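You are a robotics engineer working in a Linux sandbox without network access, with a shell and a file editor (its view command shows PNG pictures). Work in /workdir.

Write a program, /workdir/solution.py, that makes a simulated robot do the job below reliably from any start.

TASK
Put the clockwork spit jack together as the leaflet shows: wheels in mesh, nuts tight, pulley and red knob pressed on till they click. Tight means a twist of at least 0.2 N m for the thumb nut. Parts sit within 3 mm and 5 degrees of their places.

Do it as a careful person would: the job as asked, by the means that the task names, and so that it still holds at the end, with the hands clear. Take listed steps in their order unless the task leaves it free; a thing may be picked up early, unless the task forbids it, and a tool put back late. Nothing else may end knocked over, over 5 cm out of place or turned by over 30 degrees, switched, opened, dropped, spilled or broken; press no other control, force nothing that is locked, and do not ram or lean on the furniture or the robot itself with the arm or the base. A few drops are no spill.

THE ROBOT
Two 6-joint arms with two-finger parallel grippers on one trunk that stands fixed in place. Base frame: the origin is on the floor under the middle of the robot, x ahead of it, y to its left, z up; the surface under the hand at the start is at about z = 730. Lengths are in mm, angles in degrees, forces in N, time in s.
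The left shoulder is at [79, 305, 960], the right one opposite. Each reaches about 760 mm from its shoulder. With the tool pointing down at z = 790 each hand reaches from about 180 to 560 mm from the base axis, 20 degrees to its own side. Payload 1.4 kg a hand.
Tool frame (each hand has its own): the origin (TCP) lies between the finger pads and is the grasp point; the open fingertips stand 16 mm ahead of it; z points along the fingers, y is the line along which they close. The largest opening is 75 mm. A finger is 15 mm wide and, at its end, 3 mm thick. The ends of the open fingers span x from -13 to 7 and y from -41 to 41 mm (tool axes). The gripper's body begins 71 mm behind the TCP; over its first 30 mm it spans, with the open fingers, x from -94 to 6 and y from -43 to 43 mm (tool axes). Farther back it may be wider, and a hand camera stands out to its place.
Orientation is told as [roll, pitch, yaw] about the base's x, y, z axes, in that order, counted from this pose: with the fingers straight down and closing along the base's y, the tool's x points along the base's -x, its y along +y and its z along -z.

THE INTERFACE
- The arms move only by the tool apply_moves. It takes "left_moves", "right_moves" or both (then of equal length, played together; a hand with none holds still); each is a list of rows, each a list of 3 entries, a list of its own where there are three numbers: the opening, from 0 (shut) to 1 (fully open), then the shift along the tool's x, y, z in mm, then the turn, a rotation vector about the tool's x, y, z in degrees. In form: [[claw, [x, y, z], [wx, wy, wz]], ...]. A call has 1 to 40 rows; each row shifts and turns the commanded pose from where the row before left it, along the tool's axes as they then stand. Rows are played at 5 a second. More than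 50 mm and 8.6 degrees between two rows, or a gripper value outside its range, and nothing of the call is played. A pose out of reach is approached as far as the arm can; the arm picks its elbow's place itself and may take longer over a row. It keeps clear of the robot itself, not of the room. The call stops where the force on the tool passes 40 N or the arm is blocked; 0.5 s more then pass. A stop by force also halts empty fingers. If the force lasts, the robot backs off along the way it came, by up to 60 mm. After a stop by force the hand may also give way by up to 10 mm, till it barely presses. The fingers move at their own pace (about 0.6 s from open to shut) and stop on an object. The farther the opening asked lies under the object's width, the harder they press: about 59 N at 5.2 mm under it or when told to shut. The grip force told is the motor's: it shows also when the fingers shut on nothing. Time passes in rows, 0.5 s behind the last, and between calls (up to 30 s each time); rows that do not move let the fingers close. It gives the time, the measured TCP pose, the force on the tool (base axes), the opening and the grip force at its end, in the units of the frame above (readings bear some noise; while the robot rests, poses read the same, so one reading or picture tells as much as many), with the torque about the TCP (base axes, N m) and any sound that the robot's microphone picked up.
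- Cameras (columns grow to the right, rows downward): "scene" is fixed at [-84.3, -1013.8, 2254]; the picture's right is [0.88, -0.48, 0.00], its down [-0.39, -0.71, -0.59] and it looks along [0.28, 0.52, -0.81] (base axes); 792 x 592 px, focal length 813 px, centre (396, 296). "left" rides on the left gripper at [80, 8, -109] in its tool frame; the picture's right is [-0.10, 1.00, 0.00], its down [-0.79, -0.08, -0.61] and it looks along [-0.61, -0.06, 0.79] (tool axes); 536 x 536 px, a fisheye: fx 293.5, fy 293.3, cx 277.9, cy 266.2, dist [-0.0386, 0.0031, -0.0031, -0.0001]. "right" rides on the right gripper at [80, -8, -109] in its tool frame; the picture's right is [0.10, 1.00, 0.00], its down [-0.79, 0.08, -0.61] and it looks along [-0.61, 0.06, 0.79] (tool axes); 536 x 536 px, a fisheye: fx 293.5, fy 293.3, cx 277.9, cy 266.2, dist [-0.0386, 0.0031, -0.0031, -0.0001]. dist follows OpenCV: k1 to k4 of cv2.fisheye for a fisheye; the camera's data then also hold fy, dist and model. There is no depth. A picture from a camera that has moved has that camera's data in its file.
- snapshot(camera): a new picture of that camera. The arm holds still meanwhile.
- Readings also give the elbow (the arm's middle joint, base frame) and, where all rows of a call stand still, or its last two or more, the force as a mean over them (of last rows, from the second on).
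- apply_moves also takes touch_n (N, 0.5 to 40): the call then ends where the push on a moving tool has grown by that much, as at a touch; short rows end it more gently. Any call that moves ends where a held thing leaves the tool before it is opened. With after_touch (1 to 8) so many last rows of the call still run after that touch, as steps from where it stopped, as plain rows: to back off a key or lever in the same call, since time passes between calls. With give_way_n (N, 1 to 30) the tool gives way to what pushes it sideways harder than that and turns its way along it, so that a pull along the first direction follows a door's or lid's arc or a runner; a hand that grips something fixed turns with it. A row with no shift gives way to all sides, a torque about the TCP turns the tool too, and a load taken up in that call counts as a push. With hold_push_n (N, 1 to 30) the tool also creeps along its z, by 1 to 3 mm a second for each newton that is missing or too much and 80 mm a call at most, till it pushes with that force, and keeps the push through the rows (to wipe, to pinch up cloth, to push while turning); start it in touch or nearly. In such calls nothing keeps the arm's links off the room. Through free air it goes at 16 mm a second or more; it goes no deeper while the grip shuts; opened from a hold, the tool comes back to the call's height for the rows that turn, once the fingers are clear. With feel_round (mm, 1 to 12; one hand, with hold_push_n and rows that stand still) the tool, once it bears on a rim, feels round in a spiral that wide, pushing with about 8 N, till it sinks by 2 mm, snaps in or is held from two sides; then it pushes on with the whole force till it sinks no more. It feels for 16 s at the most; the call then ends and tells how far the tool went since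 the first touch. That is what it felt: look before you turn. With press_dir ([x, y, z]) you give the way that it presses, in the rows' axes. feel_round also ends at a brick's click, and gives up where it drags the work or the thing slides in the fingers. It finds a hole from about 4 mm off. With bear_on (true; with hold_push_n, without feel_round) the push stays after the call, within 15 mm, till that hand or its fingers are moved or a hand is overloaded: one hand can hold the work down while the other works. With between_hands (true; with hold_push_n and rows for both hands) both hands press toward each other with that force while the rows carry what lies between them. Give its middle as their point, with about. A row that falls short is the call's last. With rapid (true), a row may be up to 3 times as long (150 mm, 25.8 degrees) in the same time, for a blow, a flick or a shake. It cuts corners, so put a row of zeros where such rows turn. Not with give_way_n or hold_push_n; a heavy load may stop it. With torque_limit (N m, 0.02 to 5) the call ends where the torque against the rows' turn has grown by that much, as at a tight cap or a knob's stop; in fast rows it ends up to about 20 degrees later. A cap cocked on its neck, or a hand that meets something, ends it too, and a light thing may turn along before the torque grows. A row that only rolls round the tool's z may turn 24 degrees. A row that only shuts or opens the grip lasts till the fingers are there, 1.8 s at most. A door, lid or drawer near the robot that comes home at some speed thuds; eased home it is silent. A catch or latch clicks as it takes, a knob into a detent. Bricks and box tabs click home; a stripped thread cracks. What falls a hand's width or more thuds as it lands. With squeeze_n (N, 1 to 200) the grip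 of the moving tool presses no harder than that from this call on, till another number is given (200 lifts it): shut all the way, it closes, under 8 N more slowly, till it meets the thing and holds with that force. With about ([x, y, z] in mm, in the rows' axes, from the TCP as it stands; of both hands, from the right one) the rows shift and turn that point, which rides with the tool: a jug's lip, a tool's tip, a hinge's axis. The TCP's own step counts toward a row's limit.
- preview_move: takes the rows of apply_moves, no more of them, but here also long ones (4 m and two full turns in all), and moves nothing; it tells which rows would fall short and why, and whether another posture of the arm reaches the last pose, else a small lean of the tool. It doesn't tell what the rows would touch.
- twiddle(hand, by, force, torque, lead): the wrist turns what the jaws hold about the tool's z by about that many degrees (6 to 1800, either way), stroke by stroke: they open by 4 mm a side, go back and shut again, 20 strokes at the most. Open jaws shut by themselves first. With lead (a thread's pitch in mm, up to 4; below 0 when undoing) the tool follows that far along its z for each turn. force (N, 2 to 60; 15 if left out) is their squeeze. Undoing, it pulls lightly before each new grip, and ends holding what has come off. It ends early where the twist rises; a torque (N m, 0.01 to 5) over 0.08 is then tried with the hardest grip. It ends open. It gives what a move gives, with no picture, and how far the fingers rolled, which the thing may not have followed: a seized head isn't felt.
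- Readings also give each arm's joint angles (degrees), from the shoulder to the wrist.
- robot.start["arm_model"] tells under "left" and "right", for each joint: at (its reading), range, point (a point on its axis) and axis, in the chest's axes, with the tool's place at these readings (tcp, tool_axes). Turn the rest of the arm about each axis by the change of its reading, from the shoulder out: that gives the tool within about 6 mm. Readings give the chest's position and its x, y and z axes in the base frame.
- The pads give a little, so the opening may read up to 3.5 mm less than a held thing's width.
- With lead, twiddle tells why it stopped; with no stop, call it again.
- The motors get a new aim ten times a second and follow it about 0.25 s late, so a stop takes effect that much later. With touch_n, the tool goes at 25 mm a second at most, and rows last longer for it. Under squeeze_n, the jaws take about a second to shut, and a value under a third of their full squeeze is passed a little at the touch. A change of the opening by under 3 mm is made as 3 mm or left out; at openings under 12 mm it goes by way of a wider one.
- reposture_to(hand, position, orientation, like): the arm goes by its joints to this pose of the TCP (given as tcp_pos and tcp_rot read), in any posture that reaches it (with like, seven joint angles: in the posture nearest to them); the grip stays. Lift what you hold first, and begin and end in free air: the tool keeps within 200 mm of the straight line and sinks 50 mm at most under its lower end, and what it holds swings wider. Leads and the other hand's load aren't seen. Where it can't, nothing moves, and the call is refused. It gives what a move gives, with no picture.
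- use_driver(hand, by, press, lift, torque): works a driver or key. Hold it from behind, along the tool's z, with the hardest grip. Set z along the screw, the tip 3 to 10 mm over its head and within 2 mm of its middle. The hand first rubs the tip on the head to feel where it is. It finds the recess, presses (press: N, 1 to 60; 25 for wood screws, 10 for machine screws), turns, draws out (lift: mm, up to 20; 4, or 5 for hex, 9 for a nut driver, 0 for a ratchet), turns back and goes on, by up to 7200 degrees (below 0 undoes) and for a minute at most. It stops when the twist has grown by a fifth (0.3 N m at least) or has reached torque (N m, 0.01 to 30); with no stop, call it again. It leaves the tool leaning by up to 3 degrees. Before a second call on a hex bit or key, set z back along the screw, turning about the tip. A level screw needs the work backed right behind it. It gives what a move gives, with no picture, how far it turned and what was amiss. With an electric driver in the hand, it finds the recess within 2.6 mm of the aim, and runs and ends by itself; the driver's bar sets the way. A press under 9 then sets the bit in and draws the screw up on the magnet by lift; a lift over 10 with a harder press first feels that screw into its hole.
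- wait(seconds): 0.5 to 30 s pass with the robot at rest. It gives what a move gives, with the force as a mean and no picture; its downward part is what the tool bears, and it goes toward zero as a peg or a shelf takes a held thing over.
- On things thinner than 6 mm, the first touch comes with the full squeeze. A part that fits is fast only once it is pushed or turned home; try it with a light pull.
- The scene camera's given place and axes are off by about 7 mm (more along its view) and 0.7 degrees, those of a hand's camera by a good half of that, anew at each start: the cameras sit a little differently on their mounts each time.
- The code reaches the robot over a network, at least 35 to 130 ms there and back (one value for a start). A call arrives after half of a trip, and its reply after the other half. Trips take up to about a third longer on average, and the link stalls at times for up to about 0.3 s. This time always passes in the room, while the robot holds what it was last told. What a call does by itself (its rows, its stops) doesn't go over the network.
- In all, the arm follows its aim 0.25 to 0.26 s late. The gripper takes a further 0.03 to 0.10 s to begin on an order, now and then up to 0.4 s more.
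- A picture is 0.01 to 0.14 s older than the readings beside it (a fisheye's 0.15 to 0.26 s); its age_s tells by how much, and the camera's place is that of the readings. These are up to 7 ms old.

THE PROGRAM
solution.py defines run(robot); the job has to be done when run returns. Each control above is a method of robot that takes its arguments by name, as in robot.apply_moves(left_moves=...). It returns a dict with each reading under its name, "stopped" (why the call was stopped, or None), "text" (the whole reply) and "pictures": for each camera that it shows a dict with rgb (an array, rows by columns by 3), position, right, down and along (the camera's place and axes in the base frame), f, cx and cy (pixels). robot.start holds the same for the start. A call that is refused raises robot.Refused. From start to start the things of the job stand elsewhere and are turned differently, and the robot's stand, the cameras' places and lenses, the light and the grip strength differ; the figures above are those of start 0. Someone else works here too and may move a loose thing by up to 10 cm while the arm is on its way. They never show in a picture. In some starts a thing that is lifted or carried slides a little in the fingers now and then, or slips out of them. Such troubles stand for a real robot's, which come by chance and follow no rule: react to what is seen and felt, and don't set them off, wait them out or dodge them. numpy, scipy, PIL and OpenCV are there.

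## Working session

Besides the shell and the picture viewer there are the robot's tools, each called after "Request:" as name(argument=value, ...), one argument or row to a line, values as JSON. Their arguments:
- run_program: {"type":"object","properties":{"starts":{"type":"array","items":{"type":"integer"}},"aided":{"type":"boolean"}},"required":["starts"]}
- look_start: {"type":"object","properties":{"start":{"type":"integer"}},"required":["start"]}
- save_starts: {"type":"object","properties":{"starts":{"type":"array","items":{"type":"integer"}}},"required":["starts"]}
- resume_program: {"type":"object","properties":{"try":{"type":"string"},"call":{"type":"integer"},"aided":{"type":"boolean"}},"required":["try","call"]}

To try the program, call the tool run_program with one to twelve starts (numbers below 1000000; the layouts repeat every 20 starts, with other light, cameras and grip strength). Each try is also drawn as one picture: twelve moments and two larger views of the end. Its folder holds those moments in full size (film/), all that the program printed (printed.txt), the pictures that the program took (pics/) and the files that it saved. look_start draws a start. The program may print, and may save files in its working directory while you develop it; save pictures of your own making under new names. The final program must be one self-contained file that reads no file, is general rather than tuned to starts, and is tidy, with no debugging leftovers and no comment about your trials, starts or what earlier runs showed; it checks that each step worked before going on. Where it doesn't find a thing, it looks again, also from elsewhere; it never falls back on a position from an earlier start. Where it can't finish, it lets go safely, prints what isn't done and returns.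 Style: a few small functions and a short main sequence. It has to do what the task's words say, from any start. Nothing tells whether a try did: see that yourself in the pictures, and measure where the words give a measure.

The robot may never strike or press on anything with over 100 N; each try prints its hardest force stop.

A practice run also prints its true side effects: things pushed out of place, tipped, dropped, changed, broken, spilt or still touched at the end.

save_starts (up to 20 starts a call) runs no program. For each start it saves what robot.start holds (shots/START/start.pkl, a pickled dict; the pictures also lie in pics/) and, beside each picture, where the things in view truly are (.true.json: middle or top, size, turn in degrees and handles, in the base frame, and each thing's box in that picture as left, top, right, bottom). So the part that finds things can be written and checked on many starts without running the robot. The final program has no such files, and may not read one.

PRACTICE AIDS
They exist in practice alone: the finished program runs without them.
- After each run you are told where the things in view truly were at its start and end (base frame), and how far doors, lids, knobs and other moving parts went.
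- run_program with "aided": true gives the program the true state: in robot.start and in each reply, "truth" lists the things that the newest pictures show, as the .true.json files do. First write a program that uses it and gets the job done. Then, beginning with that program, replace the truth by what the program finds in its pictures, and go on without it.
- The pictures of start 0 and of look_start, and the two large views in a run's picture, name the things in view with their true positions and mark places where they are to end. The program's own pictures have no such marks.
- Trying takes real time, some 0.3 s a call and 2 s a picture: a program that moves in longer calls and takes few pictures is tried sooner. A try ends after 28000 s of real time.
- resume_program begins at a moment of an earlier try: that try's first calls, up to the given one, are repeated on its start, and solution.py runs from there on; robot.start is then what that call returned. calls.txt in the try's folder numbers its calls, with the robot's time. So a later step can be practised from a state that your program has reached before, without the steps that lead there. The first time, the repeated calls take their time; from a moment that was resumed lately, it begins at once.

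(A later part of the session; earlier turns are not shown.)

```bash
cd /workdir; cat src/55_calib.py src/57_find.py
```

```text
# ---------------------------------------------------------------- calibration

FAULT_SPREAD = np.array([1.0, 0.8, 0.8, 2.5, 2.0, 2.5, 3.0, 3.0, 4.5, 0.45, 0.45, 0.45])
WOBBLE = np.array([0.5, 0.5, 0.5, 0.08, 0.08, 0.08])    # of a calibrated camera's pose
Sighting = namedtuple("Sighting", "view thing seen information")    # seen is the thing's pose in the camera's axes


def find_mount(arm, views):
    """Finds the camera's place on its mount from the fingers, which the views show at several openings."""
    trust, best = np.diag(FAULT_SPREAD[6:] ** -2), (0, None, None)
    for offset in [np.zeros(3), *np.eye(3) * 5, *np.eye(3) * -5]:
        T = pose(offset)
        for blur in (4, 3, 2, 1.5, 1, 0.7):
            pulls = []
            for view in views:
                view.T, view.masks = arm.lens, []
                pulls.append(view.pull(fingers(round(view.width)), T, [(PALM, T)], blur))
            H, g, found, _ = (sum(x) for x in zip(*pulls))
            A = lever(arm.lens[:3, 3])
            T = nudged(T, np.linalg.solve(H / 4 + A.T @ trust @ A, g / 4 - A.T @ trust @ A @ gap(T, np.eye(4))))
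        best = max(best, (found, gap(inverse(T) @ arm.lens, arm.lens), np.linalg.inv(A).T @ H @ np.linalg.inv(A) / 4), key=lambda b: b[0])
    arm.fault[6:], arm.mount_seen = best[1], best[1:]


def find_frame(view):
    """The frame's pose from its black plate, with no guess to start from; and how well it fits."""
    picture, grid = top_view(view, (150, -520), (860, 520), MAT_TOP + PLATE, 3.0)
    shown = view.sees(grid.reshape(-1, 3)).reshape(grid.shape[:2])
    dark = (picture.max(2) < 0.42 * np.percentile(picture.max(2)[shown], 85)) & shown
    dark = cv2.morphologyEx(dark.astype(np.uint8), cv2.MORPH_CLOSE, np.ones((3, 3)))
    dark = cv2.morphologyEx(dark, cv2.MORPH_OPEN, cv2.getStructuringElement(cv2.MORPH_ELLIPSE, (7, 7)))
    best = (None, 0.0, None)
    for contour in cv2.findContours(dark, cv2.RETR_EXTERNAL, cv2.CHAIN_APPROX_SIMPLE)[0]:
        box = cv2.boxPoints(cv2.minAreaRect(contour))[:, ::-1] * 3.0 + grid[0, 0, :2]
        short, long = sorted(np.diff(box[:3], axis=0), key=np.linalg.norm)
        if 170 < np.linalg.norm(long) < 270 and 85 < np.linalg.norm(short) < 155:
            for yaw in heading(long) + np.array([0, 180]):
                guess = pose([*box.mean(0), MAT_TOP], turn(UP, yaw))
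                tried = fit(FRAME, guess, [view], np.array([20, 20, 20, 4, 4, 6]), (6, 5, 4, 3, 3, 2, 2, 1.5, 1, 1, 0.7))
                best = max(best, tried, key=lambda b: b[1])
    return best


def calibrate(arms, sightings):
    """Finds each arm's fault, and where the sighted things stand; they are taken to be level."""
    things, size = list(dict.fromkeys(s.thing for s in sightings)), len(FAULT_SPREAD)
    for turns in range(6):
        H = np.diag(np.r_[np.tile(FAULT_SPREAD ** -2, len(arms)), np.full(3 * len(things), 0.01)])
        g, misses = -H @ np.r_[np.concatenate([arm.fault for arm in arms]), np.zeros(3 * len(things))], []
        for k, arm in enumerate(arms):
            mount = slice(size * k + 6, size * k + 12)
            H[mount, mount] += arm.mount_seen[1]
            g[mount] += arm.mount_seen[1] @ (arm.mount_seen[0] - arm.fault[6:12])
        for view, thing, seen, information in sightings:
            arm, k = view.arm, size * arms.index(view.arm)
            arm.own(view, view.q, view.width)
            A, J = lever(thing.T[:3, 3] - view.eye), np.zeros((6, len(g)))
            tool, J[:, k:k + 6] = arm.rates(view.q + arm.bend(view.q, arm.fault), thing.T[:3, 3])
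            J[:, k + 6:k + 12] = A @ np.kron(np.eye(2), tool[:3, :3])
            J[[0, 1, 5], size * len(arms) + 3 * things.index(thing) + np.arange(3)] = -1
            weight = np.linalg.inv(np.linalg.inv(information + 1e-4 * np.eye(6)) + A * WOBBLE ** 2 @ A.T)
            miss = gap(thing.T, view.T @ seen)
            misses.append(miss @ weight @ miss)
            weight /= 1 + misses[-1] / max(15, 2 * np.median(misses)) if turns else 1
            H, g = H + J.T @ weight @ J, g + J.T @ weight @ miss
        steps = np.split(np.linalg.solve(H, g), [size * len(arms)])
        for arm, step in zip(arms, steps[0].reshape(-1, size)):
            arm.fault = arm.fault + step
        for thing, (x, y, yaw) in zip(things, steps[1].reshape(-1, 3)):
            thing.T = nudged(thing.T, np.array([x, y, 0, 0, 0, yaw]))
    return np.array(misses)


def sightings_of(thing, views, blockers=(), spread=np.array([3, 3, 3, 1, 1, 1.0]), blurs=(3, 2, 1.5, 1, 0.7, 0.7)):
    """Where each of the views that show a thing well has it."""
    fits = [(view, *fit(thing.shape, thing.T, [view], spread, blurs, blockers)) for view in views]
    return [Sighting(view, thing, inverse(view.T) @ T, information) for view, T, score, information in fits if score > 0.4]


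def find_mat(views, near):
    """The mat's pose from its pale top; its middle lies near the given point."""
    votes = 0
    for view in views:
        picture, grid = top_view(view, (250, -700), (850, 700), MAT_TOP, 5.0)
        shown = view.sees(grid.reshape(-1, 3)).reshape(grid.shape[:2])
        paleness = picture[..., 2] / (picture[..., 0] + 20.0)
        wood, pale = np.percentile(paleness[shown], [25, 85])
        votes = votes + shown * np.sign(paleness - (wood + pale) / 2) * (picture.max(2) > 70)
    inner, outer = (cv2.boxFilter(np.sign(votes), -1, size, normalize=False) for size in ((177, 49), (183, 55)))
    T = pose(grid.reshape(-1, 3)[np.where(np.linalg.norm(grid - near, axis=2) < 150, 4 * inner - 3 * outer, -np.inf).argmax()])
    return fit(MAT_SHAPE, T, views, np.array([10, 10, 0.01, 0.01, 0.01, 2]), (8, 6, 5, 4, 3, 2, 2, 1.5))


def steadied(view, mat):
    """The view, placed as the mat and its pegs have it."""
    T = fit(mat.shape, mat.T, [view], trust_about(mat.T, view.T, 1.5 * WOBBLE), (4, 3, 2, 1.5, 1))[0]
    view.T = mat.T @ inverse(T) @ view.T
    return view
# ---------------------------------------------------------------- telling the parts apart

# For each stuff, the mean of its tints against the mat's, and their spread.
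TINTS = np.array([[(0.01, 0.66, -0.94, 1.8), (0.04, 0.17, 0.42, 0.7)], [(0.03, 0.04, -0.56, 2.1), (0.03, 0.10, 0.35, 0.6)],
                  [(0.05, 0.06, -1.70, 2.0), (0.08, 0.14, 0.37, 0.7)], [(-0.04, -0.19, -1.5, 1.3), (0.03, 0.06, 0.45, 0.7)],
                  [(0.48, 0.47, -1.28, 2.1), (0.10, 0.15, 0.30, 0.6)], [(0.11, 0.46, -0.99, 2.2), (0.04, 0.14, 0.42, 0.7)],
                  [(0.10, 0.44, -0.49, 1.4), (0.03, 0.06, 0.29, 0.6)], [(0.85, 0.06, -1.11, 2.4), (0.22, 0.09, 0.39, 0.6)],
                  [(0.00, 0.01, -0.10, 0.8), (0.02, 0.04, 0.25, 0.35)], [(0.11, 0.32, -0.42, 0.85), (0.04, 0.05, 0.24, 0.35)]], np.float32)
HALF, SHIFT = 50, 8    # the maps' half width in cells, and how many cells a match may shift
FACE_AREA = 8.0        # square millimetres of face that count like one millimetre of edge


def white_of(views, mat):
    """The mat's tints in the pictures of one camera."""
    points = carry(mat.T, [[x, y, 0] for x in range(-110, 111, 20) for y in range(-430, 431, 20)])
    tints = np.concatenate([sample(view.tints(), view.project(points)[None])[0][view.sees(points)] for view in views])
    return np.median(tints, 0) * np.float32([1, 1, 1, 0])


@lru_cache(40)
def stuffs_in(view):
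    """For every other pixel, how much speaks for each stuff, from -1 to 1; last, how likely it isn't mat or table."""
    tints = (view.tints() - view.arm.white)[::2, ::2]
    odds = np.dstack([1 / np.prod((1 + ((tints - mean) / spread) ** 2 / 5) ** 3 * spread, 2) for mean, spread in TINTS])
    odds /= odds.sum(2, keepdims=True)
    clues = np.dstack([np.clip(np.log(odds[..., :MAT] + 1e-6) / 2.5 + 1, -1, 1), odds[..., :MAT].sum(2)])
    return (100 * clues).astype(np.int8)


def pick_out(image, pixels):
    column, row = np.clip(pixels.round().astype(int), 0, len(image) - 1).transpose(-1, *range(pixels.ndim - 1))
    return image[row, column]


def clutter(views, grid, bodies):
    """How surely something besides the bodies stands on each point of a level grid."""
    points = grid[:, :, None] + np.outer([-6, 6, 20, 34], UP)
    pixels, votes, voters = np.indices((268, 268)).T.reshape(-1, 2) * 2.0, 0, 0
    for view in views:
        free = view.sees(view.eye + 900 * view.rays(pixels), bodies[1:]).reshape(268, 268).astype(np.uint8)
        column, row = (view.trace(*bodies[0], spacing=1.5)[1] / 2).round().astype(int).T
        free[row, column] = 0
        at = view.project(points) / 2
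        weight = pick_out(cv2.erode(free, np.ones((5, 5))), at) * np.clip((400 - np.linalg.norm(points - view.eye, axis=-1)) / 100, 0, 1)
        votes, voters = votes + weight * pick_out(stuffs_in(view)[..., -1], at) / 100, voters + weight
    share = cv2.GaussianBlur(votes, (0, 0), 1.2) / (cv2.GaussianBlur(voters, (0, 0), 1.2) + 0.5)
    return cv2.GaussianBlur(np.maximum(share.max(2), 1.3 * share.mean(2)), (0, 0), 1)


def directions(step):
    """Unit vectors all round, about so many degrees apart."""
    tilts = np.linspace(0, 180, 2 * round(90 / step) + 1)
    return np.array([turn(UP, azimuth) @ turn([0, 1, 0], tilt)[:, 2] for tilt in tilts
                     for azimuth in np.linspace(0, 360, int(360 / step * np.sin(np.radians(tilt))) + 1, endpoint=False)])


SIGHTS = directions(14)


@cache
def attitudes(kind):
    """The axes that a part may have, closely enough for a first match."""
    step, spins = (8 if kind.shape.radius > 22 else 12), (1 if len(kind.spins) > 2 else 18 // len(kind.spins))
    standing = [turn(UP, yaw) for yaw in range(0, 360 // len(kind.spins), 5 if spins > 1 else 360)]
    ways = [way for way in directions(step)[1:] if kind.weight < 3 and (kind.flip is None or way[2] > -0.1)]
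    return np.array(standing + [swing(UP, way) @ turn(UP, 20 * k) for way in ways for k in range(spins)], np.float32)


@cache
def looks(kind):
    """From each of the SIGHTS: points on the part's edges and their directions, points on its faces and their stuffs, and what each counts."""
    shape, found = kind.shape, []
    for way in SIGHTS:
        eye, step = shape.middle + 300 * way, shape.radius / 12
        points, along = shape.outline(np.eye(4), eye, step)
        shown = shape.cast(np.eye(4), eye, unit(points - eye))[0] > np.linalg.norm(points - eye, axis=1) - 0.8
        rays = unit(shape.middle + (np.indices((25, 25, 1)).T.reshape(-1, 3) - [12, 12, 0]) @ swing(UP, way).T * step - eye)
        depth, stuff = shape.cast(np.eye(4), eye, rays)
        edge, face = (np.flatnonzero(ok)[np.linspace(0, ok.sum() - 1, count).astype(int)] for ok, count in ((shown, 56), (stuff >= 0, 28)))
        found.append((np.vstack([points[edge], eye + rays[face] * depth[face, None]]), along[edge], stuff[face],
                      [shown.sum() * step / 56, (stuff >= 0).sum() * step ** 2 / 28 / FACE_AREA]))
    return [np.array(column, np.float32) for column in zip(*found)]


class Evidence:
    """What speaks in a view for edges in eight directions and for each stuff, on a level plane round a centre."""

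    def __init__(self, view, centre, blockers, cell=1.6):
        self.eye, self.centre, self.cell = view.eye.astype(np.float32), centre, cell
        picture, grid = top_view(view, centre[:2] - (HALF + 0.25) * cell, centre[:2] + (HALF - 0.5) * cell, centre[2], cell / 2)
        slopes, grid, angles = slopes_of(picture), grid[::2, ::2] + [cell / 4, cell / 4, 0], np.arange(8) * np.pi / 4
        across = np.maximum(2 * slopes @ np.float32([np.cos(angles), -np.sin(angles)]) - np.linalg.norm(slopes, axis=2, keepdims=True), 0)
        edges = cv2.resize(cv2.GaussianBlur(across / (across + 3.5 ** 2), (0, 0), 0.9), grid.shape[:2], interpolation=cv2.INTER_AREA)
        edges = 2 * (edges - 0.7 * cv2.GaussianBlur(edges, (0, 0), 2.5)) - 0.2
        free = view.sees((1.2 * grid - 0.2 * view.eye).reshape(-1, 3), blockers).reshape(*grid.shape[:2], 1)
        maps = np.dstack([60 * edges, 0.6 * pick_out(stuffs_in(view), view.project(grid) / 2)[..., :MAT]]) * free
        self.windows = sliding_window_view(maps.transpose(2, 0, 1).astype(np.int8, order="C"), (2 * SHIFT + 1,) * 2, (1, 2))

    def support(self, kind, poses):
        """For each pose and each level shift of it, how many millimetres of edge, or their worth in faces, bear it out."""
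        poses = poses.astype(np.float32)
        R, eye, centre = poses[:, :3, :3], self.eye, self.centre
        sights = (np.einsum("nji,nj->ni", R, eye - poses[:, :3, 3]) - kind.shape.middle) @ SIGHTS.T
        points, along, stuff, worth = (column[sights.argmax(1)] for column in looks(kind))
        rays, along = carry_all(poses, points) - eye, along @ R.transpose(0, 2, 1)
        slant = rays[..., :2] / rays[..., 2:]
        cells = (eye[:2] + slant * (centre[2] - eye[2]) - centre[:2]) / self.cell + (HALF - SHIFT + 0.5)
        cells = np.clip(cells, 0, 2 * (HALF - SHIFT) - 1).astype(int)
        along = along[..., :2] - slant[:, :along.shape[1]] * along[..., 2:]
        channel = np.c_[np.round(np.arctan2(along[..., 1], along[..., 0]) * 8 / np.pi) % 8, 8 + stuff].astype(int)
        parts = np.split(self.windows[channel, cells[..., 0], cells[..., 1]], [along.shape[1]], 1)
        return sum(part.sum(1, dtype=np.int16) * (worth[:, k, None, None] / 60) for k, part in enumerate(parts))


def cell_for(kind):
    return max(1.6, kind.shape.radius / 32)


def matches(kind, R, floors, clues):
    """The best few poses of a part that has one of the axes R and rests on one of the floors, with their support by the clues."""
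    poses = np.tile(np.eye(4, dtype=np.float32), (len(floors), len(R), 1, 1))
    poses[..., :3, :3], poses[..., :2, 3] = R, clues[0].centre[:2] - (R @ kind.shape.middle)[:, :2]
    poses[..., 2, 3] = np.subtract.outer(floors, (R[:, 2] @ kind.shape.corners.T).min(1))
    poses, scores = poses.reshape(-1, 4, 4), 0
    for k, clue in enumerate(clues):
        scores = scores + np.concatenate([clue.support(kind, part) for part in np.array_split(poses, len(poses) // 300 + 1)])
        best = np.argsort(-scores.max((1, 2)))[:max(30, len(poses) // (4 if k else 1))]
        poses, scores = poses[best], scores[best]
    shifts = np.transpose(np.unravel_index(scores.reshape(len(poses), -1).argmax(1), scores.shape[1:])) - SHIFT
    poses[:, :2, 3] += shifts * clues[0].cell
    return poses.astype(float), scores.max((1, 2)) / len(clues)


def recognise(kind, R, centre, floors, views, blockers):
    """How much speaks for a part near the centre, and its likeliest pose; R are the axes to begin from."""
    clues, guesses, best = [Evidence(view, centre, blockers, cell_for(kind)) for view in views], [], (0.0, None)
    for T in matches(kind, R, floors, clues)[0]:
        if all((np.array(kind.apart(T, other)) > (3, 20)).any() or upright(T, 1) != upright(other, 1) for other in guesses):
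            guesses.append(T)
    for guess in guesses[:5] + [T for T in guesses[5:] if upright(T, 1)][:1]:
        tilt = 0.3 if upright(guess, 1) else 8 if len(views) > 1 else 2
        T, share, _ = fit(kind.shape, guess, views, np.array([3, 3, 0.7 + tilt / 10, tilt, tilt, 8]), (3, 2, 1.5, 1, 1, 1), blockers)
        borne = np.mean([clue.support(kind, T[None])[0, SHIFT, SHIFT] for clue in clues])
        usual = 1.15 if upright(guess, 1) else 1 if T[2, 2] > -0.3 or kind.flip is not None else 0.9
        best = max(best, (share * borne * usual, kind.nearest(T, guess)), key=lambda b: b[0])
    return best


def best_views(views, point, count=6):
    """The views that show a point nearest and from the most sides."""
    around = point + 22 * np.vstack([np.eye(3), -np.eye(3)])
    merits = {view: view.sees(around).mean() ** 2 / np.linalg.norm(view.eye - point) ** 2 for view in views}
    chosen = []
    while len(chosen) < count and max(merits.values(), default=0) > 450 ** -2:
        chosen.append(max(merits, key=merits.get))
        merits = {view: merit * min(1, 0.5 + angle_between(view.eye - point, chosen[-1].eye - point) / 60) for view, merit in merits.items() if view not in chosen}
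    return chosen
```

```bash
cd /workdir; cat src/60_bench.py src/62_look.py
```

```text
# ---------------------------------------------------------------- what stands where, and ways round it

STRIDE = np.array([0.22, 0.22, 0.2, 0.16, 0.14, 0.13])    # rows for each degree of a joint
SAFE_HEIGHT = 822    # over any loose part


class Thing:
    def __init__(self, shape, T, kind=None):
        self.shape, self.T, self.kind, self.seat, self.sure = shape, T, kind, None, False

    @property
    def middle(self):
        return carry(self.T, self.shape.middle)

    @property
    def body(self):
        return self.shape, self.T


class Relief:
    """The height of whatever stands on each square millimetre of the table, also as if all things were fatter."""
    FAT, LOW, SIZE = np.array([0, 1, 2, 3, 5, 8, 12, 20], np.float32), np.array([150, -800]), np.array([750, 1600])

    def __init__(self, things):
        top = np.full(self.SIZE, TABLE_TOP, np.float32)
        for thing in things:
            points = carry(thing.T, thing.shape.skin(1.0 if thing.shape.radius < 200 else 2.0))
            np.maximum.at(top.reshape(-1), self.cells(points), points[:, 2])
        top, self.tops = cv2.morphologyEx(top, cv2.MORPH_CLOSE, np.ones((5, 5))), []
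        for grown in range(int(self.FAT[-1]) + 1):
            self.tops += [top.reshape(-1)] * (grown in self.FAT)
            top = cv2.dilate(top, cv2.getStructuringElement(cv2.MORPH_RECT if grown % 5 in (1, 3) else cv2.MORPH_CROSS, (3, 3)))

    def cells(self, points):
        i, j = (np.clip(points[..., k] - (self.LOW[k] - 0.5), 0, self.SIZE[k] - 1).astype(np.int32) for k in (0, 1))
        return i * self.SIZE[1] + j

    def room(self, poses, points):
        """How far the points keep off everything, at each of the poses."""
        rooms = []
        for part in np.array_split(poses.astype(np.float32), len(poses) // 200 + 1):
            placed = carry_all(part, points.astype(np.float32))
            cells = self.cells(placed)
            rooms.append(np.max([np.minimum((placed[..., 2] - top[cells]).min(1), fat) for top, fat in zip(self.tops, self.FAT)], 0))
        return np.concatenate(rooms)

    def hand_room(self, poses, opening, load=None):
        """The same for a hand with its load, which is a shape and its pose in the tool's axes."""
        tips, rest = hand_points(round(opening))
        if load:
            tips = np.vstack([tips, carry(load[1], load[0].skin(4.0))])
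        return np.minimum(self.room(poses, tips), self.room(poses, rest) - 5)

    def rise(self, shape, T):
        """How far a thing at this pose has to go up to hang clear of everything."""
        points = carry(T, shape.skin(2.0))
        return max(20, (self.tops[2][self.cells(points)] - points[:, 2]).max() + 8)


@cache
def hand_points(opening):
    """Close-set points on the fingers' ends, and wide-set ones on the rest of the hand."""
    fine, coarse = fingers(opening).skin(3.5), np.vstack([fingers(opening).skin(9.0), WRIST.skin(16.0)])
    return fine[fine[:, 2] > -14], coarse[(coarse[:, 2] < -14) & (coarse[:, 2] > -200)]


def eased(arm, T):
    """T, or where the arm can't reach it the nearest pose drawn in and leaning outward."""
    outward = unit((T[:3, 3] - arm.base) * [1, 1, 0])
    tries = np.array([nudged(T, np.r_[-k * outward, np.cross(outward, UP) * k / 2]) for k in range(0, 80, 4)])
    return tries[np.argmax(arm.ease(tries) > 1)]


class Bench:
    """The robot's picture of the table."""

    def __init__(self, robot):
        self.arms = [Arm(robot, "left"), Arm(robot, "right")]
        self.mat, self.frame = Thing(MAT_SHAPE, pose([490, 0, MAT_TOP])), Thing(FRAME, None, frame)
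        self.things, self.lost, self.known = [Thing(UNSEEN, pose())], {}, (None, None)

    @property
    def seated(self):
        return [thing for thing in self.things if thing.seat]

    @property
    def loose(self):
        return [thing for thing in self.things if not thing.seat and thing is not self.frame]

    @property
    def missing(self):
        """The kinds of which not all parts have been found."""
        needed, found = [seat.kind for seat in SEATS], [thing.kind for thing in self.things]
        return [kind for kind in dict.fromkeys(needed) if found.count(kind) < needed.count(kind)]

    def bodies_near(self, point, without=None, reach=110):
        return [t.body for t in self.things if t is not without and np.linalg.norm(t.middle - point) < reach + t.shape.radius]

    def floors(self, point):
        """The heights of what a part may rest on there."""
        outside = (np.abs(carry(inverse(self.mat.T), point)[:2]) - MAT_SHAPE.corners.max(0)[:2]).max()
        return [MAT_TOP] * int(outside < 20) + [TABLE_TOP] * int(outside > -30)

    def jack(self):
        """The frame and what sits on it, as one shape."""
        return Shape(*[thing.shape.placed(inverse(self.frame.T) @ thing.T) for thing in [self.frame, *self.seated]])

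    def move_jack(self, T):
        shift = level(T, self.frame.T[2, 3]) @ inverse(self.frame.T)
        for thing in [self.frame, *self.seated]:
            thing.T = shift @ thing.T

    def relief(self, without=None):
        things = [self.mat, Thing(LEAFLET, self.mat.T), Thing(PLATFORM, pose())] + [t for t in self.things if t is not without]
        mark = b"".join(t.T.tobytes() for t in things)
        if self.known[0] != mark:
            self.known = mark, Relief(things)
        return self.known[1]

    def route(self, arm, goal, opening):
        """A free path of joint angles to the goal: straight if it is near, else over the top."""
        relief, here = self.relief(), arm.tool()
        need = min(14, *relief.hand_room(np.array([here, goal]), opening, arm.load) - 1.0)
        outline = np.vstack([fingers(75).corners, *([carry(arm.held, arm.thing.shape.corners)] if arm.thing else [])])
        safe = SAFE_HEIGHT * (np.linalg.norm((goal - here)[:2, 3]) > 50)
        perch = pose(arm.base + [330, 0, 40], leaning(0, 25))
        for between, height in product(([], [perch]), (safe, 840, 870, 900, 930, 970)):
            try:
                over = [eased(arm, raised(T, max(0, height - carry(T, outline)[:, 2].min()))) for T in (here, goal)]
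                stops = [arm.joints, *arm.line(over[0], start=here)][:1 if over[0][2, 3] < here[2, 3] + 1 else None]
                stops += [arm.solve(T) for T in between + over[1:]] + (arm.line(goal, start=over[1]) if over[1][2, 3] > goal[2, 3] + 1 else [])
            except Stuck:
                continue
            path = [q for a, b in zip(stops, stops[1:]) for q in np.linspace(a, b, int(np.abs(b - a) @ STRIDE) + 2)[1:]]
            poses = np.array([arm.tool(q) for a, b in zip(stops[:1] + path, path) for q in ((2 * a + b) / 3, (a + 2 * b) / 3, b)])
            if relief.hand_room(poses, opening, arm.load).min() >= need:
                return path
        raise Stuck("there is no free way for the hand")

    def travel(self, arm, goal, opening=None):
        for _ in range(3):
            path = self.route(arm, goal, max(arm.width, opening or 0))
            arm.follow(path + path[-1:], None if opening is None else opening / 75, free=True)
            if np.linalg.norm(gap(arm.tool(), goal) * [1, 1, 1, 3, 3, 3]) < 25:
                return
        raise Stuck("the arm doesn't get to its place")

    def park(self, arm):
        """Takes a hand out of the other's way, if it isn't there."""
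        side = np.sign(arm.base[1])
        goal = pose([300, side * 470, 930], leaning(side * 20, 10))
        if np.linalg.norm(gap(arm.tool(), goal)) > 30:
            self.travel(arm, goal)

    def go(self, arm, goal, opening=None):
        """Takes a hand to the goal through free air."""
        self.park(self.arms[arm is self.arms[0]])
        self.travel(arm, goal, opening)

    def look_at(self, arm, target, offset, roll=0):
        """A list with a picture of the target, taken as near as can be to the place that lies off it by offset; empty if there is none."""
        inward, poses, costs = unit((arm.base - target) * [1, 1, 0]), [], []
        for pull, rise, twist, aside in product(range(0, 161, 40), (0, 40, 80), range(-120, 121, 30), (5, 20, 35)):
            eye = target + offset + pull * inward + rise * UP
            R = leaning(heading(-inward) + twist, 0)
            R = swing(R @ turn([0, 1, 0], aside - 36)[:, 2], unit(target - eye)) @ R
            poses.append(pose(eye - R @ arm.lens[:3, 3], R))
            costs.append(pull + 1.5 * rise + abs(aside - 20) + abs(twist - roll) / 3)
        poses, ease = np.array(poses), arm.ease(np.array(poses))
        order = [k for k in np.argsort(costs + 400 / np.maximum(ease, 1)) if ease[k] > 6][:60]
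        for T in poses[order][self.relief().hand_room(poses[order], 75) > 11][:5] if order else []:
            with suppress(Stuck):
                self.go(arm, T, opening=75)
                return [arm.look()]
        return []
# ---------------------------------------------------------------- finding things

SURE, LIKELY = 30, 14    # merits of a match
ROUND_FRAME = [((-120, 120, 250), -60), ((-220, 0, 200), 0), ((-100, -60, 260), 60), ((-40, 200, 230), 60), ((-200, 150, 330), -30), ((-60, 40, 240), -90)]


def overlaps(kind, T, bodies):
    """Whether a part at this pose would lie inside one of the bodies."""
    points = carry(T, kind.shape.skin(4.0))
    return any((shape.distance(carry(inverse(B), points)) < -1).mean() > 0.08 for shape, B in bodies)


def examine(bench, kind, point, views):
    """How much speaks for a part that lies anyhow near a point, and its pose."""
    views, bodies = best_views(views, point), bench.bodies_near(point)
    floors = [MAT_TOP + BLOCKS[2]] * (kind is bridge) + bench.floors(point)
    merit, T = recognise(kind, attitudes(kind), point, floors, views, bodies) if views else (0, None)
    if T is None or overlaps(kind, T, bodies) or carry(inverse(bench.mat.T) @ T, kind.shape.middle)[0] > MAT_SHAPE.corners[:, 0].max() + 5:
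        return 0, None
    return merit, T if kind.flip is None else kind.nearest(T, pose())


def confirm(bench, thing, views):
    """How much speaks for a thing lying about as it did, and its pose now."""
    R = np.array([turn(UP, angle) @ thing.T[:3, :3] for angle in (0, -5, 5, -10, 10)])
    merit, T = recognise(thing.kind, R, thing.middle, [carry(thing.T, thing.shape.corners)[:, 2].min()], views, bench.bodies_near(thing.middle, thing))
    return (0, None) if T is None else (merit, thing.kind.nearest(T, thing.T))


def guesses_from(bench, views, clear):
    """For each heap in the views that is so clear, the best match of each missing kind: its rough merit, kind and middle."""
    grid = carry(bench.mat.T, np.stack(np.meshgrid(np.arange(-330, 125, 3), np.arange(-550, 551, 3), [0], indexing="ij"), -1)[:, :, 0])
    heaps, found = clutter(views, grid, [bench.mat.body] + [thing.body for thing in bench.things]), []
    peaks = (heaps == cv2.dilate(heaps, np.ones((7, 7)))) & (heaps > clear)
    for centre in grid[1:-1, 1:-1][peaks[1:-1, 1:-1]] + 13 * UP:
        bodies = bench.bodies_near(centre)
        if all(shape.distance(carry(inverse(T), centre - np.outer([0, 6, 20], UP))).min() > 9 for shape, T in bodies):
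            clues = [Evidence(view, centre, bodies) for view in best_views(views, centre)]
            for kind in bench.missing if clues else []:
                poses, scores = matches(kind, attitudes(kind), bench.floors(centre), clues)
                found.append((0.55 * scores[0], kind, carry(poses[0], kind.shape.middle)))
    return found


def take_stock(bench, views, guesses, least):
    """Adds those of the missing parts that the views show near the guesses, the surest first."""
    queue = [(*guess, None, None) for guess in guesses]
    while queue := sorted((entry for entry in queue if entry[0] > least and entry[1] in bench.missing), key=lambda entry: entry[0]):
        merit, kind, point, T, neighbours = queue.pop()
        bodies = bench.bodies_near(point, reach=45)
        if neighbours == len(bodies):
            bench.things.append(Thing(kind.shape, T, kind))
            bench.things[-1].sure = upright(T, 2) and merit > SURE
            say('found', kind.name, round(merit), point, round(angle_between(T[:3, 2], UP)))
        elif all(shape.distance(carry(inverse(B), point[None]))[0] > 2 for shape, B in bodies):
            merit, T = examine(bench, kind, point, views)
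            if T is not None:
                point = carry(T, kind.shape.middle)
                queue.append((merit, kind, point, T, len(bench.bodies_near(point, reach=45))))


def review(bench, views):
    """Forgets the loose parts that the views show to be gone."""
    for thing in bench.loose:
        near = [view for view in best_views(views, thing.middle, 4) if np.linalg.norm(view.eye - thing.middle) < 320]
        if len(near) > 1 and sum(view.sees(thing.middle[None], bench.bodies_near(thing.middle, thing))[0] for view in near) > 1:
            merit = confirm(bench, thing, near)[0]
            say('review', thing.kind.name, round(merit))
            if merit < LIKELY:
                bench.things.remove(thing)


def survey(bench, depths):
    """Pictures of the whole length of the mat, at these distances beyond its middle."""
    views = []
    for arm in bench.arms[::-1]:
        side = np.sign(arm.base[1])
        for row, y in enumerate((70, 250, 430)):
            for column, x in enumerate(depths[::(-1) ** row]):
                for aside in (-100, 100)[::(-1) ** column]:
                    views += bench.look_at(arm, carry(bench.mat.T, [x, side * y, 0]), np.array([-60 if aside * x > 0 else 20, side * aside, 215]))
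    return views


def look_round(bench, point, height):
    """Pictures of a place from four sides."""
    arm = min(bench.arms, key=lambda arm: np.linalg.norm(arm.base - point))
    outward = heading(point - arm.base)
    offsets = [turn(UP, outward + angle) @ [0.55 * height, 0, height] for angle in (30, 120, 210, 300)]
    return [view for offset in offsets for view in bench.look_at(arm, np.r_[point[:2], MAT_TOP], offset)]


def inspect(bench, thing):
    """Looks closely at a part whose pose is in doubt."""
    views = look_round(bench, thing.middle, 165)
    bench.things.remove(thing)
    merit, T = examine(bench, thing.kind, thing.middle, views)
    if merit > LIKELY:
        merit, T = max((merit, T), examine(bench, thing.kind, carry(T, thing.shape.middle), views), key=lambda found: found[0])
    say('inspect', thing.kind.name, round(merit), T is not None and (thing.kind.apart(T, thing.T), round(angle_between(T[:3, 2], UP))))
    snap(views[0], thing.middle, thing.shape.radius + 25, [(thing.shape, thing.T if T is None else T)], f'inspect {merit:.0f}')
    if merit < LIKELY:
        bench.lost[thing.kind] = thing.middle
        raise Stuck(f"the {thing.kind.name} isn't where it was")
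    thing.T, thing.sure = T, True
    bench.things.append(thing)


def search(bench, kind):
    """Looks for a part: round the place where it was lost, then all over the table."""
    views, count = [], len([thing for thing in bench.things if thing.kind is kind])
    stages = [(lambda: look_round(bench, bench.lost.pop(kind), 215), 0.5, SURE)] * (kind in bench.lost)
    for look, clear, least in stages + [(lambda: survey(bench, (-230, -100, 60)), 0.58, SURE), (list, 0.4, LIKELY)]:
        views += look()
        review(bench, views)
        take_stock(bench, views, guesses_from(bench, views, clear), least)
        if len([thing for thing in bench.things if thing.kind is kind]) > count:
            return
    raise Stuck(f"a {kind.name} is nowhere to be seen")


def recalibrate(bench, views, sightings):
    calibrate(bench.arms, sightings)
    for view in views:
        view.arm.own(view, view.q, view.width)


def first_sight(bench):
    """Finds each camera's place on its mount, and about where the frame stands."""
    best = (None, 0.0)
    for x, y in (540, 60), (560, 220), (640, 0):
        for arm in bench.arms:
            side = np.sign(arm.base[1])
            for view in bench.look_at(arm, np.array([x, side * y, MAT_TOP]), np.array([-170, side * 120, 290])):
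                arm.grip(15)
                find_mount(arm, [view, arm.look()])
                best = max(best, find_frame(arm.own(view, view.q, view.width)), key=lambda found: found[1])
        if best[1] > 0.4:
            return best[0][:3, 3]
    raise Stuck("the frame is nowhere to be seen")


def get_bearings(bench):
    """Calibrates the arms and their cameras on the frame and the mat, and takes stock of the parts."""
    target, views = first_sight(bench) + 20 * UP, []
    for arm, (offset, roll) in product(bench.arms, ROUND_FRAME):
        side = np.sign(arm.base[1])
        views += bench.look_at(arm, target, np.multiply(offset, [1, side, 1]), roll * side)
    found = [(view, T, information) for view in views for T, share, information in [find_frame(view)] if share > 0.4]
    found = [(view, T, information) for view, T, information in found if sum(T[:3, 0] @ other[:3, 0] for _, other, _ in found) > 0]
    if len(found) < 4:
        raise Stuck("the frame doesn't show clearly")
    bench.frame.T = level(found[0][1], MAT_TOP)
    recalibrate(bench, views, [Sighting(view, bench.frame, inverse(view.T) @ T, information) for view, T, information in found])
    recalibrate(bench, views, sightings_of(bench.frame, views))
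    bench.mat.T = find_mat(views, bench.frame.T[:3, 3])[0]
    views += survey(bench, (-100, 60))
    for _ in range(2):
        near = [view for view in views if np.linalg.norm(view.eye - bench.frame.middle) < 400]
        recalibrate(bench, views, sightings_of(bench.frame, near) + sightings_of(bench.mat, views, [bench.frame.body]))
    for arm in bench.arms:
        arm.white = white_of([view for view in views if view.arm is arm][-6:], bench.mat)
    bench.things, views = [bench.frame], [steadied(view, bench.mat) for view in views]
    take_stock(bench, views, [(np.inf, bridge, carry(bench.mat.T, BLOCKS))], SURE)
    take_stock(bench, views, guesses_from(bench, views, 0.58), LIKELY)
```

```bash
cd /workdir; cat src/65_plan.py src/70_handle.py
```

```text
# ---------------------------------------------------------------- choosing grasps

Stop = namedtuple("Stop", "poses extra rise final")    # poses to put a part in next, and what each costs from there on
PICK_GAP, DROP_GAP = 13, 6    # by how much the fingers open wider than the part
TO_WRIST = unit(np.array([-44.0, 0, -215]))    # a push along this line doesn't bend the wrist
REGRASP = 4.0                 # what one more move costs


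def hardship(arm, relief, grasps, poses, spare, rise, pushed=False, least=0.9):
    """How awkward each of the grasps is with the part at each of the poses."""
    tools = poses[None] @ np.array([grasp.T for grasp in grasps])[:, None]
    cost = np.full(tools.shape[:2], np.inf)
    for width in {grasp.width for grasp in grasps}:
        ok = np.array([grasp.width == width for grasp in grasps])[:, None] & (tools[..., 2, 2] < -0.3) & (np.abs(tools[..., 2, 1]) < 0.55)
        ok[ok] = carry_all(tools[ok], WRIST.corners[::2])[..., 2].min(1) > TABLE_TOP + 6
        ease = np.minimum(arm.ease(tools[ok]), arm.ease(pose([0, 0, rise]) @ tools[ok]) + 2)
        ok[ok] = ease > 4
        ease, room, tool = ease[ease > 4], relief.hand_room(tools[ok], width + spare), tools[ok]
        aslant = (25 if pushed else 1) * (1 - (tool[:, 2, :3] @ TO_WRIST) ** 2)
        cost[ok] = np.where(room >= least, (12 / ease) ** 2 + 2 / np.maximum(room, 1) + np.maximum(1 - room, 0) + aslant + 8 * tool[:, 2, 1] ** 2, np.inf)
    return cost


def taking(bench, relief, kind, poses):
    """For each arm and grasp: what it costs to take a part at the best of some poses that are all the same, and that pose."""
    cost = np.concatenate([hardship(arm, relief, kind.grasps, poses, PICK_GAP, 25) for arm in bench.arms])
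    return cost.min(1) + np.tile([grasp.flaw for grasp in kind.grasps], 2), poses[cost.argmin(1)]


def leaving(bench, relief, kind, stop):
    """For each arm and grasp, what it costs to put a part at a stop."""
    return np.concatenate([hardship(arm, relief, kind.grasps, stop.poses, DROP_GAP, stop.rise, stop.final) + stop.extra for arm in bench.arms]).min(1)


def resting(shape, spot, R):
    """The pose in which a thing with these axes touches down with its middle over the spot."""
    middle = R @ shape.middle
    return pose([spot[0] - middle[0], spot[1] - middle[1], spot[2] - (shape.corners @ R[2]).min()], R)


def rests(thing, spots, lying):
    """Stops on the spots: upright or nearly; if lying, also as the part lies now, and a disc on its edge."""
    kind, yaws = thing.kind, [turn(UP, yaw) for yaw in range(0, 360, 30)]
    axes = yaws[:max(1, 12 // len(kind.spins))]
    if lying:
        axes = axes + [yaw @ thing.T[:3, :3] for yaw in yaws if not upright(thing.T, 40)]
        axes = axes + [yaw @ ON_EDGE for yaw in yaws if kind.lean and thing.T[2, 2] < -0.5]
    for spot, R in product(spots, axes):
        tilts = [tilt for tilt in (0, -15, 15, -30, 30) if abs(tilt) <= kind.lean]
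        spins = [spin for spin in kind.spins[:, :3, :3] if R[2, 2] > 0.7 or abs((R @ spin)[2, 1]) < 0.3 or len(kind.spins) < 5]
        poses = [resting(kind.shape, spot, R @ spin @ turn([0, 1, 0], tilt)) for tilt in tilts for spin in spins]
        yield Stop(np.array(poses), np.repeat(np.abs(tilts) / 10, len(spins)), 25, False)


def free_spots(bench, without, wishes=((330, 280), (330, -280)), half=55):
    """Level places on the table or the mat with room round them, each as near as can be to one of the wishes."""
    top = bench.relief(without).tops[0].reshape(Relief.SIZE)[::3, ::3]
    cells = np.stack(np.indices(top.shape), -1) * 3.0 + Relief.LOW
    on_table = (np.abs(carry(inverse(bench.mat.T), np.dstack([cells, top]))[..., :2]) < TABLE_HALF - half - 20).all(-1)
    window = cv2.getStructuringElement(cv2.MORPH_ELLIPSE, (2 * (half // 3) + 1,) * 2)
    free = on_table & (cv2.dilate(top, window) - cv2.erode(top, window) < 1) & (top < MAT_TOP + 1) & (np.abs(cells[..., 1]) > 230)
    places = np.dstack([cells, top])[free]
    return [places[np.linalg.norm((places[:, :2] - wish) * [1, 0.6], axis=1).argmin()] for wish in wishes if len(places)]


def plan(bench, thing, goal):
    """The arm and grasp that begin the easiest way to bring a part to the goal, and the stops on such ways."""
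    kind, stops = thing.kind, [goal]
    first, starts = taking(bench, bench.relief(), kind, thing.T @ kind.twins)
    relief = bench.relief(without=thing)
    onward = leaving(bench, relief, kind, goal)
    if (first + onward).min() > 2.2 * REGRASP and kind is not frame:
        stages = list(rests(thing, free_spots(bench, thing), True))
        puts, takes = [leaving(bench, relief, kind, stop) for stop in stages], [taking(bench, relief, kind, stop.poses[stop.extra == 0])[0] for stop in stages]
        for _ in range(3):
            further = [REGRASP + (take + onward).min() for take in takes]
            onward = np.min([onward] + [put + cost for put, cost in zip(puts, further)], 0)
        stops += [stop._replace(extra=stop.extra + cost) for stop, cost in zip(stages, further)]
    best = np.argmin(first + onward)
    say('plan', kind.name, round(angle_between(thing.T[:3, 2], UP)), 'cost', first[best].round(1), onward[best].round(1), len(stops))
    if not np.isfinite(first[best] + onward[best]):
        raise Stuck(f"no grasp brings the {kind.name} to its place")
    thing.T = starts[best]
    return bench.arms[best // len(kind.grasps)], kind.grasps[best % len(kind.grasps)], stops


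def next_stop(bench, arm, stops):
    """The best of the stops for a part as it lies in the hand, and its pose there."""
    grasp, relief = Grasp(inverse(arm.held), round(arm.width + 1), 0), bench.relief()
    costs = [hardship(arm, relief, [grasp], stop.poses, DROP_GAP, stop.rise, stop.final, -1.5)[0] + stop.extra for stop in stops]
    stop, cost = min(zip(stops, costs), key=lambda pair: pair[1].min())
    say('next', stop.final, cost.min().round(1), round(angle_between(stop.poses[cost.argmin()][:3, 2], UP)))
    if not np.isfinite(cost.min()):
        raise Stuck(f"the {arm.thing.kind.name} can't be put down as it is held")
    return stop, stop.poses[cost.argmin()]
# ---------------------------------------------------------------- picking up and putting down

IN_HAND = np.array([2.0, 0.5, 1.0, 0.7, 1.5, 1.0])    # doubts on a held part's pose, in the tool's axes
SLID = np.array([3.0, 0.5, 3.0, 0.7, 6.0, 1.0])


def between_pads(held, grasp):
    """A part's pose in the tool's axes once the pads have squared it."""
    held = pose(R=swing(held[:3, :3] @ grasp.T[:3, 1], np.array([0, 1.0, 0]))) @ held
    return pose([0, -carry(held, grasp.T[:3, 3])[1], 0]) @ held


def in_hand(arm, view):
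    """Measures how a part lies in the fingers, where it may have slid."""
    kind, tool, expected = arm.thing.kind, arm.tool(), arm.part
    clue, slides = Evidence(view, carry(expected, kind.shape.middle), (), cell_for(kind)), np.array(list(product(range(-6, 7, 2), range(-8, 13, 2), range(-30, 31, 6))))
    poses = np.array([tool @ pose([x, 0, z], turn([0, 1, 0], tilt)) @ arm.held for x, z, tilt in slides])
    slid = poses[np.argmax(clue.support(kind, poses)[:, SHIFT, SHIFT] * (1 - np.linalg.norm(slides / [60, 100, 300], axis=1)))]
    tried = []
    for guess, spread, usual in (expected, IN_HAND, 1.2), (slid, SLID, 1):
        T, share, _ = fit(kind.shape, guess, [view], trust_about(guess, tool, spread))
        tried.append((usual * share * clue.support(kind, T[None])[0, SHIFT, SHIFT], T))
    say('in hand', *[(round(m), gap(inverse(tool) @ T, arm.held)) for m, T in tried])
    merit, T = max(tried, key=lambda pair: pair[0])
    snap(view, carry(T, kind.shape.middle), kind.shape.radius + 20, [(kind.shape, T)], f'hand {merit:.0f}')
    arm.held = inverse(tool) @ T


def approach(bench, arm, thing, grasp):
    """Brings the open hand over a part and makes sure of its pose."""
    tool = thing.T @ grasp.T
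    rise = max(25, carry(thing.T, thing.shape.corners)[:, 2].max() + 8 - carry(tool, fingers(0).corners)[:, 2].min())
    bench.go(arm, eased(arm, raised(tool, rise)), grasp.width + PICK_GAP)
    view = arm.look()
    merit, T = confirm(bench, thing, [view])
    say('approach', thing.kind.name, arm.side, round(merit), T is not None and gap(T, thing.T), grasp.width, grasp.T[:3, 3], grasp.T[:3, 2])
    snap(view, thing.middle, thing.shape.radius + 25, [(thing.shape, thing.T if T is None else T)], f'pick {merit:.0f}')
    if merit < LIKELY or thing.kind.apart(T, thing.T)[0] > 6:
        thing.sure = False
        raise Stuck(f"the {thing.kind.name} isn't where it was")
    thing.T = T


def pick(bench, arm, thing, grasp):
    """Takes a part up till it hangs clear."""
    approach(bench, arm, thing, grasp)
    tool, thing.sure = thing.T @ grasp.T, False
    arm.move(raised(tool, 14), 8)
    arm.settle(raised(tool, 12), 1.5)
    arm.move(tool, 4)
    miss = arm.settle(tool, 1.5, tries=3)
    say('at', miss, arm.bias)
    arm.grip(0, squeeze_n=60)
    if abs(arm.width + 1.5 - grasp.width) > 3.5:
        raise Stuck(f"the fingers missed the {thing.kind.name}")
    bench.things.remove(thing)
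    arm.thing, arm.held = thing, between_pads(inverse(arm.tool()) @ thing.T, grasp)
    arm.move(eased(arm, raised(tool, bench.relief().rise(*thing.body))), 6)
    in_hand(arm, arm.look())


def steer(arm, goal, offset, step=3.0):
    """Moves a held part toward an offset from a pose; gives the offset that it gets to."""
    arm.move(pose(offset) @ goal @ inverse(arm.held), step)
    return (arm.part - goal)[:3, 3]


def withdraw(arm, rise):
    """Opens the fingers a little and lifts the hand straight up."""
    arm.grip(arm.width + 2 + DROP_GAP)
    arm.move(eased(arm, raised(arm.tool(), rise)), 6)


def let_go(bench, arm, T):
    """Eases off and leaves a part, which is taken to be at this pose."""
    thing, arm.thing, arm.push = arm.thing, None, 0.0
    arm.follow([arm.joints])
    thing.T = T
    bench.things.append(thing)
    withdraw(arm, max(25, carry(T, thing.shape.corners)[:, 2].max() + 6 - carry(arm.tool(), fingers(0).corners)[:, 2].min()))


def put_down(bench, arm, end):
    """Sets a held part down on the table or the mat."""
    bench.go(arm, raised(end, 20) @ inverse(arm.held))
    in_hand(arm, arm.look())
    end = arm.thing.kind.nearest(end, arm.part)
    for at in (steer(arm, end, 8 * UP, 5), ):
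        at = steer(arm, end, -3 * UP, 2)
    if at[2] < -1.5 or arm.force[2] < 1:
        at = steer(arm, end, [*at[:2], at[2] - 4], 2)
    say('down', gap(arm.part, end), arm.force)
    arm.thing.sure = upright(end, 2)
    let_go(bench, arm, pose([*at[:2], 0]) @ end)


def fetch(bench, choose, goal):
    """Takes up a part, if need be by way of other places, so that it can be put at the goal; gives the arm that holds it."""
    for _ in range(5):
        thing = choose()
        if not thing.sure:
            inspect(bench, thing)
        arm, grasp, stops = plan(bench, thing, goal)
        pick(bench, arm, thing, grasp)
        stop, end = next_stop(bench, arm, stops)
        if stop is goal:
            return arm
        put_down(bench, arm, end)
    raise Stuck(f"the {thing.kind.name} doesn't come to lie right")


def recover(bench):
    """Leaves both hands empty and in free air."""
    for arm in bench.arms:
        thing, arm.push = arm.thing, 0.0
        if thing and arm.width > 1.2:
            with suppress(Stuck):
                arm.move(eased(arm, raised(arm.tool(), bench.relief().rise(thing.shape, arm.part))), 6)
                thing.T = arm.part
                put_down(bench, arm, next_stop(bench, arm, list(rests(thing, free_spots(bench, None), True)))[1])
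                thing.sure = False
        if arm.thing:
            bench.lost[thing.kind], arm.thing = arm.tool()[:3, 3], None
        if arm.claw == 0 or bench.relief().hand_room(arm.tool()[None], arm.width)[0] < 3:
            withdraw(arm, 40)
```

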